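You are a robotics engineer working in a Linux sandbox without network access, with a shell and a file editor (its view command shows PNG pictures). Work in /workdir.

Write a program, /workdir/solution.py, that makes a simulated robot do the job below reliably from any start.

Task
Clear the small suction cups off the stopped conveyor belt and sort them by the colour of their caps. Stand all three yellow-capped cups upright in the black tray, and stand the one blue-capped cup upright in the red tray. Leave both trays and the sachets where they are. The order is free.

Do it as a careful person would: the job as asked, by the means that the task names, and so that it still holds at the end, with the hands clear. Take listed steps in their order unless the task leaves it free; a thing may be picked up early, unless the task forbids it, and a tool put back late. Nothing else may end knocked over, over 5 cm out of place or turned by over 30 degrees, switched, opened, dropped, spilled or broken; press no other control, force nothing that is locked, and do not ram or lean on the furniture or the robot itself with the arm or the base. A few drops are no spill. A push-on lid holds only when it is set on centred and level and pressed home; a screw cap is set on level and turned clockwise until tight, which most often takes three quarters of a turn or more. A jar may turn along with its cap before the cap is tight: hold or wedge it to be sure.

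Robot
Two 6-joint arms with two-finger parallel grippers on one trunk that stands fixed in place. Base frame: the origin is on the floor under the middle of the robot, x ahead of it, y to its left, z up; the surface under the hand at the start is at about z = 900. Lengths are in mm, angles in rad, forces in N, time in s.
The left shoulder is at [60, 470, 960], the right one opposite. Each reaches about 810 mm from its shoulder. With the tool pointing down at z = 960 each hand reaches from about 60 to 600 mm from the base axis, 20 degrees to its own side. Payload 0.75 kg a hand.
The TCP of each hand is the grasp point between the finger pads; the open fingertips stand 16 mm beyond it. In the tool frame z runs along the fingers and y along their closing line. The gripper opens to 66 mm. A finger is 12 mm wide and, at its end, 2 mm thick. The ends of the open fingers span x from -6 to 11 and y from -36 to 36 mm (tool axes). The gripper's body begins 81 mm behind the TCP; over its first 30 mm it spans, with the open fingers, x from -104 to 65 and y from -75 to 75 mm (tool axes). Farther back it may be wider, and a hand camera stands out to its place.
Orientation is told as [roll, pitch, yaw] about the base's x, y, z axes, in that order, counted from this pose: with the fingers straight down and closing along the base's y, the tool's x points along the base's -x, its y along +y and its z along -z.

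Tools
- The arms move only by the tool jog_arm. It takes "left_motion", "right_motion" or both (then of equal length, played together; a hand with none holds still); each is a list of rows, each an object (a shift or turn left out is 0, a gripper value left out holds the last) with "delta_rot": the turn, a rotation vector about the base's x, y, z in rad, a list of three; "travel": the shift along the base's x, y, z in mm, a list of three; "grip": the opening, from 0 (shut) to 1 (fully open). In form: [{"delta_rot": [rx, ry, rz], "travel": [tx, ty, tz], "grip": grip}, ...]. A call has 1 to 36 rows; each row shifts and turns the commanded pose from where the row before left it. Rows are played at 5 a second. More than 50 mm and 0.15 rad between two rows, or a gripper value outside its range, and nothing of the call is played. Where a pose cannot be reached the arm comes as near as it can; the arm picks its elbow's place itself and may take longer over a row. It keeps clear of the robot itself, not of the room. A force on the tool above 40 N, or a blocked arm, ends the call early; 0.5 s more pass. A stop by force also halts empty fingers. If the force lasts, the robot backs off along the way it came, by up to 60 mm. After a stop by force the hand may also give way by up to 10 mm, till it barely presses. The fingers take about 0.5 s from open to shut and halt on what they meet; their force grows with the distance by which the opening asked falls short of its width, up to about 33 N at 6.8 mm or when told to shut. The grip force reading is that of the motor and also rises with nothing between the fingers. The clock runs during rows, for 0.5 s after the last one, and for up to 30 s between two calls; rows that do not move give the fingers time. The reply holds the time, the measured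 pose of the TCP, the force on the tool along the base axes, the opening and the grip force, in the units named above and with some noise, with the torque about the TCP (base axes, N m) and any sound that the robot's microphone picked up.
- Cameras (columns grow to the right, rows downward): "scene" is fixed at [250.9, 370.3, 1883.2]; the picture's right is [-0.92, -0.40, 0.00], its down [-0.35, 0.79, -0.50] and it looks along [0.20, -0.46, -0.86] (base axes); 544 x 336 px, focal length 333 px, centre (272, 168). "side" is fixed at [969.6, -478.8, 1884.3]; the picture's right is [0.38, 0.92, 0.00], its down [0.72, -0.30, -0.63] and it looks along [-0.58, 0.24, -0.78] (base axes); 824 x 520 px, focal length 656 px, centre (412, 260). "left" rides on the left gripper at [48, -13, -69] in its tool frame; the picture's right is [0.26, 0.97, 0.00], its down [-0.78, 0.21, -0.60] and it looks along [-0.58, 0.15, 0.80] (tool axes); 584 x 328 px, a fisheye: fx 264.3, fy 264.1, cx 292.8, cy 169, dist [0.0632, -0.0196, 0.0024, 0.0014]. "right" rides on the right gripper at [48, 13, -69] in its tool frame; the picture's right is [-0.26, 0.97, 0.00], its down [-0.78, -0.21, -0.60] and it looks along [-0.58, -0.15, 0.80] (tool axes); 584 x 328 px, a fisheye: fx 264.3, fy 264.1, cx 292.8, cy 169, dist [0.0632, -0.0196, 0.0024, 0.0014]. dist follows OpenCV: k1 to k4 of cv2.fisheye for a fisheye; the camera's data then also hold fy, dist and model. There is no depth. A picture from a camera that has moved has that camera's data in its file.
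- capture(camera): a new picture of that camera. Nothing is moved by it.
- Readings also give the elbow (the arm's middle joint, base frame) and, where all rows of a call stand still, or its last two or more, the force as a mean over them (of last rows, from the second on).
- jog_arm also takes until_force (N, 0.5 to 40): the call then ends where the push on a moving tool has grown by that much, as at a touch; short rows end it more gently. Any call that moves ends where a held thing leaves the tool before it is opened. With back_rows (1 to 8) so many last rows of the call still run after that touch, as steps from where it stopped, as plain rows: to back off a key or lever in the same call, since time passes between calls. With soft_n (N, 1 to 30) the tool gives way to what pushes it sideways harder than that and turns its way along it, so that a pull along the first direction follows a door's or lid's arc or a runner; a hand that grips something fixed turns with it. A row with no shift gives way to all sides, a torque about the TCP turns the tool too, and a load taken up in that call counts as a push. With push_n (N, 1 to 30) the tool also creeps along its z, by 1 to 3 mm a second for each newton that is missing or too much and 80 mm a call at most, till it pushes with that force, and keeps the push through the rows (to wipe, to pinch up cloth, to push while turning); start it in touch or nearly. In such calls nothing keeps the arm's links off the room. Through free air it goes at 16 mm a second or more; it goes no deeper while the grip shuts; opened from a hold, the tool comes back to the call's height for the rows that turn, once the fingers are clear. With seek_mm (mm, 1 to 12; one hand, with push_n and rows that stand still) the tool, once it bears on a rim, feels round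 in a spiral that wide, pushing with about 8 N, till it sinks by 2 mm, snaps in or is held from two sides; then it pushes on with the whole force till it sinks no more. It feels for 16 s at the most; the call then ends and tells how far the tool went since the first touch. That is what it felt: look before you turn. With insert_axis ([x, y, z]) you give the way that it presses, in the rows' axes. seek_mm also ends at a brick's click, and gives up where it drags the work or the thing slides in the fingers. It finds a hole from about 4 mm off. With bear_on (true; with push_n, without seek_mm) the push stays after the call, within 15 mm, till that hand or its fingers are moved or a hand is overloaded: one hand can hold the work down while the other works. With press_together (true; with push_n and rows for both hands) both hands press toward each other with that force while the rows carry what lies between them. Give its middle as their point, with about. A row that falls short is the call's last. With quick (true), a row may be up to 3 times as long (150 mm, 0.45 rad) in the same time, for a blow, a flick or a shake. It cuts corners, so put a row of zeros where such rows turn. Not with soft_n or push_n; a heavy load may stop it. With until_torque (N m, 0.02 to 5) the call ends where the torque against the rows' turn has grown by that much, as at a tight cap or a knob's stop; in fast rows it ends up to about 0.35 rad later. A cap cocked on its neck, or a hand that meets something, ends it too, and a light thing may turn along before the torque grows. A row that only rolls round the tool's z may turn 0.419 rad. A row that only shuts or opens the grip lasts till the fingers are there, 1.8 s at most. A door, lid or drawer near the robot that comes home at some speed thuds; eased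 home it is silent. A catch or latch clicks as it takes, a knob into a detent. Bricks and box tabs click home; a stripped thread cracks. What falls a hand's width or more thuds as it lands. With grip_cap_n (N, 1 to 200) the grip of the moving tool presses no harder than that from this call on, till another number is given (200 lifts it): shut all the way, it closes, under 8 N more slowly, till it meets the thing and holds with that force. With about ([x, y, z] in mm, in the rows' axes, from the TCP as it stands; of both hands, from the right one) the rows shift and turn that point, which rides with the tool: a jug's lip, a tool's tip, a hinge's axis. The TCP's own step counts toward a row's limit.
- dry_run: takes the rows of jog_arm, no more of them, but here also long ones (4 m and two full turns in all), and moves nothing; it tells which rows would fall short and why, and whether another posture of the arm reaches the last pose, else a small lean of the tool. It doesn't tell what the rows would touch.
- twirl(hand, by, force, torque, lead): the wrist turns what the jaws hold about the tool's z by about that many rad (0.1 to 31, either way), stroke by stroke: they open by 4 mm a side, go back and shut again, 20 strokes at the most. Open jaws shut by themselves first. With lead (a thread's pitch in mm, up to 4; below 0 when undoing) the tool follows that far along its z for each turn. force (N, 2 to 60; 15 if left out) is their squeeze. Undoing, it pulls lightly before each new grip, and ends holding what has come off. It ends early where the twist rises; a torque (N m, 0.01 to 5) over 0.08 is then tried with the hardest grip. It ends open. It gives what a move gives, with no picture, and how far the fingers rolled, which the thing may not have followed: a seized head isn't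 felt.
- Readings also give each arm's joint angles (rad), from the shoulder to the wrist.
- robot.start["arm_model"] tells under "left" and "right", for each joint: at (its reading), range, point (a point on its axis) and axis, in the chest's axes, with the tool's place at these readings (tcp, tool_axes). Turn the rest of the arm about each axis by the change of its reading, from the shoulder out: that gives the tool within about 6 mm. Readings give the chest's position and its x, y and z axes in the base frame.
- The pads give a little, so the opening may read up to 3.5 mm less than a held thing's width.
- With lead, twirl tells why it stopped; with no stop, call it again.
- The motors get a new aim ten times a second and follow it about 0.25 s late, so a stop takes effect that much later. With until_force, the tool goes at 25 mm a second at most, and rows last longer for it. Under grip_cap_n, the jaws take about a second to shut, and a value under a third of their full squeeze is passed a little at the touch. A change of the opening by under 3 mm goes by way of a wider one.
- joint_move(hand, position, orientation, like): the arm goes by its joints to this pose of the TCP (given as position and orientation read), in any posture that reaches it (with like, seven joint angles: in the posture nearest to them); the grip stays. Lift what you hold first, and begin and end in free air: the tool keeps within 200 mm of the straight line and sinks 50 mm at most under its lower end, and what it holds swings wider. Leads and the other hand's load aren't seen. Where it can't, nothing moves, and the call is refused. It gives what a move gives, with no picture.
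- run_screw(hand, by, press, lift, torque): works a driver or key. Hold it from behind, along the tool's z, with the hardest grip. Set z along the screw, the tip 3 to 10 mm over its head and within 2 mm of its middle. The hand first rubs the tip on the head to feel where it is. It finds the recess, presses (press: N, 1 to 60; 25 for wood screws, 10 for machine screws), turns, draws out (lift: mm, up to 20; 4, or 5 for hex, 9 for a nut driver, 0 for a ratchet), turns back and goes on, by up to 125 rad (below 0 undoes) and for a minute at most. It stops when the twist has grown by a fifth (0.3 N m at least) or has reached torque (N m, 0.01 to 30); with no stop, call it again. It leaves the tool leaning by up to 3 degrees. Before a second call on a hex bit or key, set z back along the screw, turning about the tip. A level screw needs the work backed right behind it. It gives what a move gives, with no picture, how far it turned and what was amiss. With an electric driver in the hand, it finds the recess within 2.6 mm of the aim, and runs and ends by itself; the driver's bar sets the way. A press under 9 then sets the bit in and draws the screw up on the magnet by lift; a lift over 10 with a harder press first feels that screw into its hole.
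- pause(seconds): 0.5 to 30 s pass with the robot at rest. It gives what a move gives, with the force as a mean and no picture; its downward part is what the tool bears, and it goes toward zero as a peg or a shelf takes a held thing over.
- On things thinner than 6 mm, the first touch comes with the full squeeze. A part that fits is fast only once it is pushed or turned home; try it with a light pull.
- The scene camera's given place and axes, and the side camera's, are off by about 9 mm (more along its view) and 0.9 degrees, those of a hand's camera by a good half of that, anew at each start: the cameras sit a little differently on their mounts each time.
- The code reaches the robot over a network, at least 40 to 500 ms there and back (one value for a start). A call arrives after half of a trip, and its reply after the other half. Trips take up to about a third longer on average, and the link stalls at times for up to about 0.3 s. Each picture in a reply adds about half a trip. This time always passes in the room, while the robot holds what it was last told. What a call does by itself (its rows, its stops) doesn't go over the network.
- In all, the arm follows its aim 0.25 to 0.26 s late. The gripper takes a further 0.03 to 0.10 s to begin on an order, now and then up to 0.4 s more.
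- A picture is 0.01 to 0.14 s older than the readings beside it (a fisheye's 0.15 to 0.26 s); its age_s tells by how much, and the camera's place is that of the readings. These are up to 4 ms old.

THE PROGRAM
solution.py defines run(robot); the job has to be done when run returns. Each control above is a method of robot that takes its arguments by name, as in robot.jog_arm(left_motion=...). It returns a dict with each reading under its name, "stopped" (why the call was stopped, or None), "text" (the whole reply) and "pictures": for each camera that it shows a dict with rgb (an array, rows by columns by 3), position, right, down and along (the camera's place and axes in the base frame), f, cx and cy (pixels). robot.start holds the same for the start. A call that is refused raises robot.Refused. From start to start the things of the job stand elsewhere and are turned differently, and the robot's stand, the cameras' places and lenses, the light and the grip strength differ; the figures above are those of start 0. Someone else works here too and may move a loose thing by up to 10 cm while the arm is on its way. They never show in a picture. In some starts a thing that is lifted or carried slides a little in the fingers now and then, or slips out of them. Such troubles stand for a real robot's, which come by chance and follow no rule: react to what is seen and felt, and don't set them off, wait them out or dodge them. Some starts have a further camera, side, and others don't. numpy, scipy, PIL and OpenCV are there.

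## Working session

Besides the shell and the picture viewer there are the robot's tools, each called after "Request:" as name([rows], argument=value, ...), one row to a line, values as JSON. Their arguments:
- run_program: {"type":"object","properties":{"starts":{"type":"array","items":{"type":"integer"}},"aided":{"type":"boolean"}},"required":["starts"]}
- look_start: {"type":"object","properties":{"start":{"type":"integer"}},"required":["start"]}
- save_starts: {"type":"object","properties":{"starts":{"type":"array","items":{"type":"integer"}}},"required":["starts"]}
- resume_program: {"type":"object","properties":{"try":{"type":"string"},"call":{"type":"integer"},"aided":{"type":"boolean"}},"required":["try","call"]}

Start 0 reads:
t: 0.0
left_position: [275.9, 90.7, 1093.8]
left_orientation: [0.011, 0.005, -0.002]
left_wrist_force: [0.2, -0.1, -0.5]
left_torque: [0.03, 0.0, 0.01]
left_width: 65.9
left_grasp_force: 0.1
left_joint angles: [1.054, 0.3, 0.0, 1.052, 0.0, 1.799, 1.051]
left_elbow: [131.8, 342.9, 1229.1]
right_position: [322.2, -724.2, 1082.1]
right_orientation: [0.023, 0.028, 0.0]
right_wrist_force: [0.1, 0.0, 0.2]
right_torque: [0.01, 0.04, 0.0]
right_width: 65.9
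right_grasp_force: 0.1
right_joint angles: [-0.768, 0.047, 0.0, 1.442, -0.003, 1.689, -0.768]
right_elbow: [112.9, -521.0, 1257.0]
chest position: [0.1, -0.1, 960.0]
chest axes: [[1.0, 0.0, 0.0], [0.0, 1.0, 0.0], [0.0, 0.0, 1.0]]
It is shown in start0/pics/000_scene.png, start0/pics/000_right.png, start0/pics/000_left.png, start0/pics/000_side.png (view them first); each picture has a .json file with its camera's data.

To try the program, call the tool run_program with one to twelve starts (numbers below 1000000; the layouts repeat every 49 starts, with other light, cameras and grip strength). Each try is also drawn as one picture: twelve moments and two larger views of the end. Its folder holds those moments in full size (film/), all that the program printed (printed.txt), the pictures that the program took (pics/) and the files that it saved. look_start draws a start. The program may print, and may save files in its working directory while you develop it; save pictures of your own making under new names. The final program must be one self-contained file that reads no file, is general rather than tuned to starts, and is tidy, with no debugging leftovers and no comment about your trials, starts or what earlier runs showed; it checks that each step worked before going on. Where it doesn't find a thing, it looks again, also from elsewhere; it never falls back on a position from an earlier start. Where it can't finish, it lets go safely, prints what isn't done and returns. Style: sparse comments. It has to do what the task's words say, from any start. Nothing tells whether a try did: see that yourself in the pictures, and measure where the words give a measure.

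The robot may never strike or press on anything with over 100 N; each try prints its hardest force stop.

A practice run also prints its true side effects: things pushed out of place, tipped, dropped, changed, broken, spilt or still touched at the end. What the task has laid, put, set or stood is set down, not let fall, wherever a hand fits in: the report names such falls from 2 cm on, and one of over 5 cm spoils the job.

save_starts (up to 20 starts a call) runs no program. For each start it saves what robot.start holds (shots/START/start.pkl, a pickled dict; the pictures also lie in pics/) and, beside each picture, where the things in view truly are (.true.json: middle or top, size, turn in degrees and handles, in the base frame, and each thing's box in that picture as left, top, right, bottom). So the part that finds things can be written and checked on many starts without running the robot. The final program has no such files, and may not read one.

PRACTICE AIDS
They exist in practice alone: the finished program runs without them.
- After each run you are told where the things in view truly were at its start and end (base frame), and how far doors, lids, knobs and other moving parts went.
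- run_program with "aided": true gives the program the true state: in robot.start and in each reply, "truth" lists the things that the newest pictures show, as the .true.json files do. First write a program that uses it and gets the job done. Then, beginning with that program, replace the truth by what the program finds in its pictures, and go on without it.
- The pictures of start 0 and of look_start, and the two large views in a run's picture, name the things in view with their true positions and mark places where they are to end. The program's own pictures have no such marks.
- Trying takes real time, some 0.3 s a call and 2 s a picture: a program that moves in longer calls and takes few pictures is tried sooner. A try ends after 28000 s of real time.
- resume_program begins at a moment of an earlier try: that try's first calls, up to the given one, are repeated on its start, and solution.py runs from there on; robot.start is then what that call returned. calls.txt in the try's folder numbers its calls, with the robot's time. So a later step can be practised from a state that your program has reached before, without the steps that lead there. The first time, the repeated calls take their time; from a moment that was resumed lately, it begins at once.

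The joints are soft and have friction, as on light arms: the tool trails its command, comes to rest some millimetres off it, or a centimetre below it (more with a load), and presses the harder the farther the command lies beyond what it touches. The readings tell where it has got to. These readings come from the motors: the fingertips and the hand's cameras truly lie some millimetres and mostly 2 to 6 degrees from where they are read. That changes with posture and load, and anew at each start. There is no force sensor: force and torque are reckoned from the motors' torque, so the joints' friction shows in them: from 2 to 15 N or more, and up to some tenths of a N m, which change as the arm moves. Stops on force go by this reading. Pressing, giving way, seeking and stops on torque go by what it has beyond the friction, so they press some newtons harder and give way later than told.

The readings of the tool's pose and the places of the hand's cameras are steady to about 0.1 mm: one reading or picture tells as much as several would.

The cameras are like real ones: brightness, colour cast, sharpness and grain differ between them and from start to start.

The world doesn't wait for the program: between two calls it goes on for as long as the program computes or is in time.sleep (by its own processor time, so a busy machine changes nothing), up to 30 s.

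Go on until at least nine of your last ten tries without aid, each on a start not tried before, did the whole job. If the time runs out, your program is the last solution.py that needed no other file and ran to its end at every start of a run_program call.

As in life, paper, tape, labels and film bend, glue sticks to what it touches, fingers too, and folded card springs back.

```bash
cd /workdir; ls -laR . | head -50; cat start0/pics/*.json; nproc; python3 -c "import cv2, scipy, numpy, sys; print(cv2.__version__, scipy.__version__, numpy.__version__, sys.version)"; pip list 2>/dev/null
```

```text
.:
total 16
drwxr-xr-x  4 agent agent 4096 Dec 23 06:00 .
drwxr-xr-x 22 root  root  4096 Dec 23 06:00 ..
drwxr-xr-x  2 agent agent 4096 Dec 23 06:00 pics
drwxr-xr-x  3 agent agent 4096 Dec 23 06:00 start0

./pics:
total 8
drwxr-xr-x 2 agent agent 4096 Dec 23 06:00 .
drwxr-xr-x 4 agent agent 4096 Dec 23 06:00 ..

./start0:
total 12
drwxr-xr-x 3 agent agent 4096 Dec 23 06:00 .
drwxr-xr-x 4 agent agent 4096 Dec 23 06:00 ..
drwxr-xr-x 2 agent agent 4096 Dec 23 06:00 pics

./start0/pics:
total 1428
drwxr-xr-x 2 agent agent   4096 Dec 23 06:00 .
drwxr-xr-x 3 agent agent   4096 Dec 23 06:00 ..
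-rw-r--r-- 1 agent agent    271 Jan  1  1970 000_left.json
-rw-r--r-- 1 agent agent 258914 Jan  1  1970 000_left.png
-rw-r--r-- 1 agent agent    274 Jan  1  1970 000_right.json
-rw-r--r-- 1 agent agent 243159 Jan  1  1970 000_right.png
-rw-r--r-- 1 agent agent    197 Jan  1  1970 000_scene.json
-rw-r--r-- 1 agent agent 270777 Jan  1  1970 000_scene.png
-rw-r--r-- 1 agent agent    195 Jan  1  1970 000_side.json
-rw-r--r-- 1 agent agent 653454 Jan  1  1970 000_side.png
{"position": [228.9, 77.0, 1163.6], "right": [-0.2532, 0.9673, 0.0119], "down": [0.7794, 0.1967, 0.5949], "along": [0.5731, 0.1598, -0.8037], "f": 264.3, "cx": 292.8, "cy": 169.0, "fy": 264.1, "dist": [0.0632, -0.0196, 0.0024, 0.0014], "model": "fisheye", "age_s": 0.184}{"position": [276.5, -712.6, 1153.3], "right": [0.2576, 0.9661, 0.0163], "down": [0.7917, -0.2206, 0.5697], "along": [0.5539, -0.1338, -0.8218], "f": 264.3, "cx": 292.8, "cy": 169.0, "fy": 264.1, "dist": [0.0632, -0.0196, 0.0024, 0.0014], "model": "fisheye", "age_s": 0.223}{"position": [250.9, 370.3, 1883.2], "right": [-0.9154, -0.4025, 0.0], "down": [-0.3477, 0.7907, -0.5038], "along": [0.2028, -0.4612, -0.8638], "f": 333.3, "cx": 272.0, "cy": 168.0, "age_s": 0.105}{"position": [969.6, -478.8, 1884.3], "right": [0.382, 0.9242, 0.0], "down": [0.7199, -0.2975, -0.6271], "along": [-0.5795, 0.2395, -0.7789], "f": 656.5, "cx": 412.0, "cy": 260.0, "age_s": 0.113}2
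4.12.0 1.16.1 2.3.5 3.13.15 (main, Aug  5 2026, 12:25:43) [GCC 15.3.0]
```

View /workdir/start0/pics/000_scene.png

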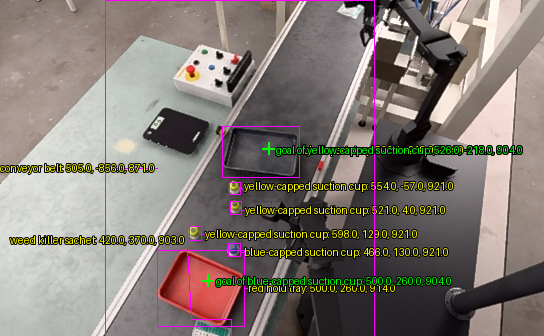

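View /workdir/start0/pics/000_side.png

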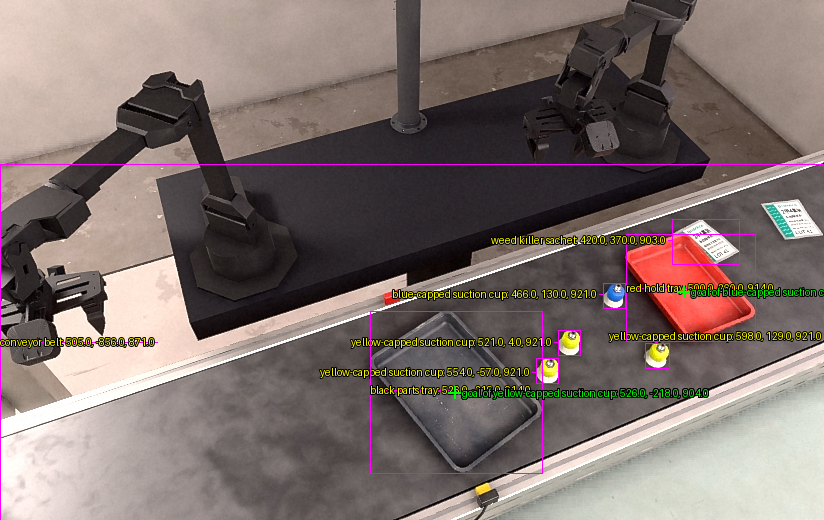

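View /workdir/start0/pics/000_left.png

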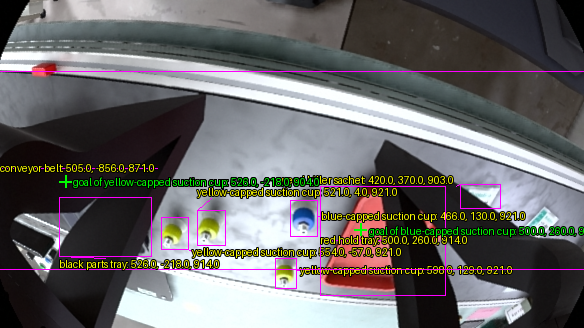

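View /workdir/start0/pics/000_right.png

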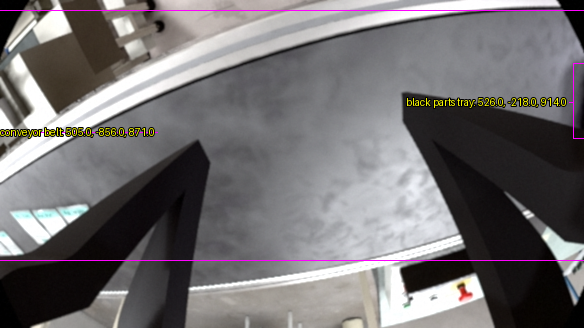

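Request:
save_starts(starts=[0,1,2,3,4,5,6,7,8,9,10,11,12,13,14,15,16,17,18,19])

```text
shots/0: start.pkl, pics/000_scene.true.json, pics/000_right.true.json, pics/000_left.true.json, pics/000_side.true.json
shots/1: start.pkl, pics/000_scene.true.json, pics/000_right.true.json, pics/000_left.true.json, pics/000_side.true.json
shots/2: start.pkl, pics/000_scene.true.json, pics/000_right.true.json, pics/000_left.true.json, pics/000_side.true.json
shots/3: start.pkl, pics/000_scene.true.json, pics/000_right.true.json, pics/000_left.true.json, pics/000_side.true.json
shots/4: start.pkl, pics/000_scene.true.json, pics/000_right.true.json, pics/000_left.true.json, pics/000_side.true.json
shots/5: start.pkl, pics/000_scene.true.json, pics/000_right.true.json, pics/000_left.true.json, pics/000_side.true.json
shots/6: start.pkl, pics/000_scene.true.json, pics/000_right.true.json, pics/000_left.true.json, pics/000_side.true.json
shots/7: start.pkl, pics/000_scene.true.json, pics/000_right.true.json, pics/000_left.true.json, pics/000_side.true.json
shots/8: start.pkl, pics/000_scene.true.json, pics/000_right.true.json, pics/000_left.true.json, pics/000_side.true.json
shots/9: start.pkl, pics/000_scene.true.json, pics/000_right.true.json, pics/000_left.true.json, pics/000_side.true.json
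shots/10: start.pkl, pics/000_scene.true.json, pics/000_right.true.json, pics/000_left.true.json, pics/000_side.true.json
shots/11: start.pkl, pics/000_scene.true.json, pics/000_right.true.json, pics/000_left.true.json, pics/000_side.true.json
shots/12: start.pkl, pics/000_scene.true.json, pics/000_right.true.json, pics/000_left.true.json, pics/000_side.true.json
shots/13: start.pkl, pics/000_scene.true.json, pics/000_right.true.json, pics/000_left.true.json, pics/000_side.true.json
shots/14: start.pkl, pics/000_scene.true.json, pics/000_right.true.json, pics/000_left.true.json, pics/000_side.true.json
shots/15: start.pkl, pics/000_scene.true.json, pics/000_right.true.json, pics/000_left.true.json, pics/000_side.true.json
shots/16: start.pkl, pics/000_scene.true.json, pics/000_right.true.json, pics/000_left.true.json, pics/000_side.true.json
shots/17: start.pkl, pics/000_scene.true.json, pics/000_right.true.json, pics/000_left.true.json, pics/000_side.true.json
shots/18: start.pkl, pics/000_scene.true.json, pics/000_right.true.json, pics/000_left.true.json, pics/000_side.true.json
shots/19: start.pkl, pics/000_scene.true.json, pics/000_right.true.json, pics/000_left.true.json, pics/000_side.true.json
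```

```bash
cd /workdir; ls shots/0 shots/0/pics; cat shots/0/pics/000_scene.true.json; echo; cat shots/0/pics/000_side.true.json; python3 -c "
import pickle
s=pickle.load(open('shots/0/start.pkl','rb'))
for k,v in s.items():
    if k=='pictures':
        for c,p in v.items():
            print(c,{kk:(vv if kk!='rgb' else vv.shape) for kk,vv in p.items()})
    else: print(k,repr(v))
"
```

```text
shots/0:
pics
start.pkl

shots/0/pics:
000_left.json
000_left.png
000_left.true.json
000_right.json
000_right.png
000_right.true.json
000_scene.json
000_scene.png
000_scene.true.json
000_side.json
000_side.png
000_side.true.json
{"time_s": 0.0, "things": [{"name": "yellow-capped suction cup", "centre": [554.0, -57.0, 921.0], "size": [36.0, 36.0, 43.0], "yaw": 154.0, "tilt": 0, "foot_top_z": [900.0, 943.0], "box": [229, 182, 240, 194]}, {"name": "black parts tray", "top": [526.0, -218.0, 904.0], "size": [154.0, 224.0], "yaw": 105.0}, {"name": "yellow-capped suction cup", "centre": [521.0, 4.0, 921.0], "size": [36.0, 36.0, 43.0], "yaw": 109.0, "tilt": 0, "foot_top_z": [900.0, 943.0], "box": [230, 201, 241, 214]}, {"name": "yellow-capped suction cup", "centre": [598.0, 129.0, 921.0], "size": [36.0, 36.0, 43.0], "yaw": 47.0, "tilt": 0, "foot_top_z": [900.0, 943.0], "box": [189, 226, 201, 240]}, {"name": "blue-capped suction cup", "centre": [466.0, 130.0, 921.0], "size": [36.0, 36.0, 43.0], "yaw": 35.0, "tilt": 0, "foot_top_z": [900.0, 943.0], "box": [228, 243, 240, 256]}, {"name": "red hold tray", "top": [500.0, 260.0, 904.0], "size": [124.0, 184.0], "yaw": 90.0}, {"name": "conveyor belt", "centre": [505.0, -856.0, 871.0], "moves": "slides", "axis": [0.0, -1.0, 0.0], "now": 0.0, "shut_open": [0.0, 4.0], "box": [105, 0, 374, 336]}, {"name": "red hold tray", "centre": [500.0, 260.0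, 914.0], "size": [140.0, 200.0, 28.0], "yaw": 90.0, "tilt": 0, "foot_top_z": [900.0, 928.0], "box": [157, 250, 244, 326]}, {"name": "weed killer sachet", "centre": [420.0, 370.0, 903.0], "size": [96.0, 79.0, 6.0], "yaw": -172.0, "tilt": 0, "foot_top_z": [900.0, 906.0], "box": [191, 319, 231, 336]}, {"name": "black parts tray", "centre": [526.0, -218.0, 914.0], "size": [170.0, 240.0, 28.0], "yaw": 105.0, "tilt": 0, "foot_top_z": [900.0, 928.0], "box": [222, 126, 299, 177]}]}
{"time_s": 0.0, "things": [{"name": "yellow-capped suction cup", "centre": [554.0, -57.0, 921.0], "size": [36.0, 36.0, 43.0], "yaw": 154.0, "tilt": 0, "foot_top_z": [900.0, 943.0], "box": [536, 358, 558, 383]}, {"name": "black parts tray", "top": [526.0, -218.0, 904.0], "size": [154.0, 224.0], "yaw": 105.0}, {"name": "yellow-capped suction cup", "centre": [521.0, 4.0, 921.0], "size": [36.0, 36.0, 43.0], "yaw": 109.0, "tilt": 0, "foot_top_z": [900.0, 943.0], "box": [558, 330, 580, 355]}, {"name": "yellow-capped suction cup", "centre": [598.0, 129.0, 921.0], "size": [36.0, 36.0, 43.0], "yaw": 47.0, "tilt": 0, "foot_top_z": [900.0, 943.0], "box": [645, 343, 669, 368]}, {"name": "blue-capped suction cup", "centre": [466.0, 130.0, 921.0], "size": [36.0, 36.0, 43.0], "yaw": 35.0, "tilt": 0, "foot_top_z": [900.0, 943.0], "box": [603, 283, 625, 308]}, {"name": "red hold tray", "top": [500.0, 260.0, 904.0], "size": [124.0, 184.0], "yaw": 90.0}, {"name": "conveyor belt", "centre": [505.0, -856.0, 871.0], "moves": "slides", "axis": [0.0, -1.0, 0.0], "now": 0.0, "shut_open": [0.0, 4.0], "box": [0, 164, 824, 520]}, {"name": "red hold tray", "centre": [500.0, 260.0, 914.0], "size": [140.0, 200.0, 28.0], "yaw": 90.0, "tilt": 0, "foot_top_z": [900.0, 928.0], "box": [626, 234, 755, 341]}, {"name": "weed killer sachet",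 "centre": [420.0, 370.0, 903.0], "size": [96.0, 79.0, 6.0], "yaw": -172.0, "tilt": 0, "foot_top_z": [900.0, 906.0], "box": [672, 219, 739, 264]}, {"name": "black parts tray", "centre": [526.0, -218.0, 914.0], "size": [170.0, 240.0, 28.0], "yaw": 105.0, "tilt": 0, "foot_top_z": [900.0, 928.0], "box": [370, 311, 542, 473]}]}stopped None
text 't: 0.0\nleft_position: [275.9, 90.7, 1093.8]\nleft_orientation: [0.011, 0.005, -0.002]\nleft_wrist_force: [0.2, -0.1, -0.5]\nleft_torque: [0.03, 0.0, 0.01]\nleft_width: 65.9\nleft_grasp_force: 0.1\nleft_joint angles: [1.054, 0.3, 0.0, 1.052, 0.0, 1.799, 1.051]\nleft_elbow: [131.8, 342.9, 1229.1]\nright_position: [322.2, -724.2, 1082.1]\nright_orientation: [0.023, 0.028, 0.0]\nright_wrist_force: [0.1, 0.0, 0.2]\nright_torque: [0.01, 0.04, 0.0]\nright_width: 65.9\nright_grasp_force: 0.1\nright_joint angles: [-0.768, 0.047, 0.0, 1.442, -0.003, 1.689, -0.768]\nright_elbow: [112.9, -521.0, 1257.0]\nchest position: [0.1, -0.1, 960.0]\nchest axes: [[1.0, 0.0, 0.0], [0.0, 1.0, 0.0], [0.0, 0.0, 1.0]]'
t 0.0
left_position [275.9, 90.7, 1093.8]
left_orientation [0.011, 0.005, -0.002]
left_wrist_force [0.2, -0.1, -0.5]
left_torque [0.03, 0.0, 0.01]
left_width 65.9
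left_grasp_force 0.1
left_joint angles [1.054, 0.3, 0.0, 1.052, 0.0, 1.799, 1.051]
left_elbow [131.8, 342.9, 1229.1]
right_position [322.2, -724.2, 1082.1]
right_orientation [0.023, 0.028, 0.0]
right_wrist_force [0.1, 0.0, 0.2]
right_torque [0.01, 0.04, 0.0]
right_width 65.9
right_grasp_force 0.1
right_joint angles [-0.768, 0.047, 0.0, 1.442, -0.003, 1.689, -0.768]
right_elbow [112.9, -521.0, 1257.0]
chest position [0.1, -0.1, 960.0]
chest axes [[1.0, 0.0, 0.0], [0.0, 1.0, 0.0], [0.0, 0.0, 1.0]]
scene {'position': array([ 250.9,  370.3, 1883.2]), 'right': array([-0.9154, -0.4025,  0.    ]), 'down': array([-0.3477,  0.7907, -0.5038]), 'along': array([ 0.2028, -0.4612, -0.8638]), 'f': 333.3, 'cx': 272.0, 'cy': 168.0, 'age_s': 0.105, 'rgb': (336, 544, 3)}
right {'position': array([ 276.5, -712.6, 1153.3]), 'right': array([0.2576, 0.9661, 0.0163]), 'down': array([ 0.7917, -0.2206,  0.5697]), 'along': array([ 0.5539, -0.1338, -0.8218]), 'f': 264.3, 'cx': 292.8, 'cy': 169.0, 'fy': 264.1, 'dist': array([ 0.0632, -0.0196,  0.0024,  0.0014]), 'model': 'fisheye', 'age_s': 0.223, 'rgb': (328, 584, 3)}
left {'position': array([ 228.9,   77. , 1163.6]), 'right': array([-0.2532,  0.9673,  0.0119]), 'down': array([0.7794, 0.1967, 0.5949]), 'along': array([ 0.5731,  0.1598, -0.8037]), 'f': 264.3, 'cx': 292.8, 'cy': 169.0, 'fy': 264.1, 'dist': array([ 0.0632, -0.0196,  0.0024,  0.0014]), 'model': 'fisheye', 'age_s': 0.184, 'rgb': (328, 584, 3)}
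side {'position': array([ 969.6, -478.8, 1884.3]), 'right': array([0.382 , 0.9242, 0.    ]), 'down': array([ 0.7199, -0.2975, -0.6271]), 'along': array([-0.5795,  0.2395, -0.7789]), 'f': 656.5, 'cx': 412.0, 'cy': 260.0, 'age_s': 0.113, 'rgb': (520, 824, 3)}
arm_model {'left': {'at': [1.05331, 0.30072, 0.0, 1.05331, 0.00035, 1.79926, 1.05016], 'range': [[-3.05433, 3.05433], [-1.81514, 1.22173], [0.0, 0.0], [0.03491, 3.10669], [-3.05433, 3.05433], [-1.8326, 2.19911], [-3.05433, 3.05433]], 'point': [[60.0, 470.0, -48.1], [60.0, 470.0, 0.0], [60.0, 470.0, 0.0], [132.1, 343.3, 268.9], [228.7, 173.6, 311.9], [277.0, 88.7, 333.4], [276.4, 89.7, 228.7]], 'axis': [[0.0, 0.0, -1.0], [0.8691, 0.4947, 0.0], [0.0, 0.0, 0.0], [0.8691, 0.4947, 0.0], [-0.4831, 0.8488, -0.215], [0.8691, 0.4946, -0.0003], [0.0061, -0.01, 0.9999]], 'slides': [False, False, False, False, False, False, False], 'tcp': [275.9, 90.7, 133.7], 'tool_axes': [[-1.0, 0.0024, 0.0053], [0.0024, 0.9999, 0.01], [-0.0053, 0.01, -0.9999]]}, 'right': {'at': [-0.76812, 0.04712, 0.0, 1.44129, -0.00332, 1.69018, -0.76847], 'range': [[-3.05433, 3.05433], [-1.81514, 1.22173], [0.0, 0.0], [0.03491, 3.10669], [-3.05433, 3.05433], [-1.8326, 2.19911], [-3.05433, 3.05433]], 'point': [[60.0, -470.0, -48.0], [60.0, -470.0, 0.0], [60.0, -470.0, 0.0], [112.9, -521.1, 296.9], [256.3, -659.6, 313.3], [328.0, -728.9, 321.6], [325.0, -726.4, 216.9]], 'axis': [[0.0, 0.0, 1.0], [0.6948, 0.7192, 0.0], [0.0, 0.0, 0.0], [0.6948, 0.7192, 0.0], [0.7168, -0.6924, 0.0823], [0.695, 0.719, -0.0033], [-0.0289, 0.0232, -0.9993]], 'slides': [False, False, False, False, False, False, False], 'tcp': [322.3, -724.2, 122.0], 'tool_axes': [[-0.9996, 0.0005, 0.0281], [0.0011, 0.9997, 0.0232], [-0.0281, 0.0232, -0.9993]]}}
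```

Request:
save_starts(starts=[20,21,22,23,24,25,26,27,28,29,30,31,32,33,34,35,36,37,38,39])

```text
shots/20: start.pkl, pics/000_scene.true.json, pics/000_right.true.json, pics/000_left.true.json, pics/000_side.true.json
shots/21: start.pkl, pics/000_scene.true.json, pics/000_right.true.json, pics/000_left.true.json, pics/000_side.true.json
shots/22: start.pkl, pics/000_scene.true.json, pics/000_right.true.json, pics/000_left.true.json, pics/000_side.true.json
shots/23: start.pkl, pics/000_scene.true.json, pics/000_right.true.json, pics/000_left.true.json, pics/000_side.true.json
shots/24: start.pkl, pics/000_scene.true.json, pics/000_right.true.json, pics/000_left.true.json, pics/000_side.true.json
shots/25: start.pkl, pics/000_scene.true.json, pics/000_right.true.json, pics/000_left.true.json, pics/000_side.true.json
shots/26: start.pkl, pics/000_scene.true.json, pics/000_right.true.json, pics/000_left.true.json, pics/000_side.true.json
shots/27: start.pkl, pics/000_scene.true.json, pics/000_right.true.json, pics/000_left.true.json, pics/000_side.true.json
shots/28: start.pkl, pics/000_scene.true.json, pics/000_right.true.json, pics/000_left.true.json, pics/000_side.true.json
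shots/29: start.pkl, pics/000_scene.true.json, pics/000_right.true.json, pics/000_left.true.json, pics/000_side.true.json
shots/30: start.pkl, pics/000_scene.true.json, pics/000_right.true.json, pics/000_left.true.json, pics/000_side.true.json
shots/31: start.pkl, pics/000_scene.true.json, pics/000_right.true.json, pics/000_left.true.json, pics/000_side.true.json
shots/32: start.pkl, pics/000_scene.true.json, pics/000_right.true.json, pics/000_left.true.json, pics/000_side.true.json
shots/33: start.pkl, pics/000_scene.true.json, pics/000_right.true.json, pics/000_left.true.json, pics/000_side.true.json
shots/34: start.pkl, pics/000_scene.true.json, pics/000_right.true.json, pics/000_left.true.json, pics/000_side.true.json
shots/35: start.pkl, pics/000_scene.true.json, pics/000_right.true.json, pics/000_left.true.json, pics/000_side.true.json
shots/36: start.pkl, pics/000_scene.true.json, pics/000_right.true.json, pics/000_left.true.json, pics/000_side.true.json
shots/37: start.pkl, pics/000_scene.true.json, pics/000_right.true.json, pics/000_left.true.json, pics/000_side.true.json
shots/38: start.pkl, pics/000_scene.true.json, pics/000_right.true.json, pics/000_left.true.json, pics/000_side.true.json
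shots/39: start.pkl, pics/000_scene.true.json, pics/000_right.true.json, pics/000_left.true.json, pics/000_side.true.json
```

Request:
save_starts(starts=[40,41,42,43,44,45,46,47,48,49,50,51,52,53,54,55,56,57,58,59])

```text
shots/40: start.pkl, pics/000_scene.true.json, pics/000_right.true.json, pics/000_left.true.json, pics/000_side.true.json
shots/41: start.pkl, pics/000_scene.true.json, pics/000_right.true.json, pics/000_left.true.json, pics/000_side.true.json
shots/42: start.pkl, pics/000_scene.true.json, pics/000_right.true.json, pics/000_left.true.json, pics/000_side.true.json
shots/43: start.pkl, pics/000_scene.true.json, pics/000_right.true.json, pics/000_left.true.json, pics/000_side.true.json
shots/44: start.pkl, pics/000_scene.true.json, pics/000_right.true.json, pics/000_left.true.json, pics/000_side.true.json
shots/45: start.pkl, pics/000_scene.true.json, pics/000_right.true.json, pics/000_left.true.json, pics/000_side.true.json
shots/46: start.pkl, pics/000_scene.true.json, pics/000_right.true.json, pics/000_left.true.json, pics/000_side.true.json
shots/47: start.pkl, pics/000_scene.true.json, pics/000_right.true.json, pics/000_left.true.json, pics/000_side.true.json
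shots/48: start.pkl, pics/000_scene.true.json, pics/000_right.true.json, pics/000_left.true.json, pics/000_side.true.json
shots/49: start.pkl, pics/000_scene.true.json, pics/000_right.true.json, pics/000_left.true.json, pics/000_side.true.json
shots/50: start.pkl, pics/000_scene.true.json, pics/000_right.true.json, pics/000_left.true.json, pics/000_side.true.json
shots/51: start.pkl, pics/000_scene.true.json, pics/000_right.true.json, pics/000_left.true.json, pics/000_side.true.json
shots/52: start.pkl, pics/000_scene.true.json, pics/000_right.true.json, pics/000_left.true.json, pics/000_side.true.json
shots/53: start.pkl, pics/000_scene.true.json, pics/000_right.true.json, pics/000_left.true.json, pics/000_side.true.json
shots/54: start.pkl, pics/000_scene.true.json, pics/000_right.true.json, pics/000_left.true.json, pics/000_side.true.json
shots/55: start.pkl, pics/000_scene.true.json, pics/000_right.true.json, pics/000_left.true.json, pics/000_side.true.json
shots/56: start.pkl, pics/000_scene.true.json, pics/000_right.true.json, pics/000_left.true.json, pics/000_side.true.json
shots/57: start.pkl, pics/000_scene.true.json, pics/000_right.true.json, pics/000_left.true.json, pics/000_side.true.json
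shots/58: start.pkl, pics/000_scene.true.json, pics/000_right.true.json, pics/000_left.true.json, pics/000_side.true.json
shots/59: start.pkl, pics/000_scene.true.json, pics/000_right.true.json, pics/000_left.true.json, pics/000_side.true.json
```

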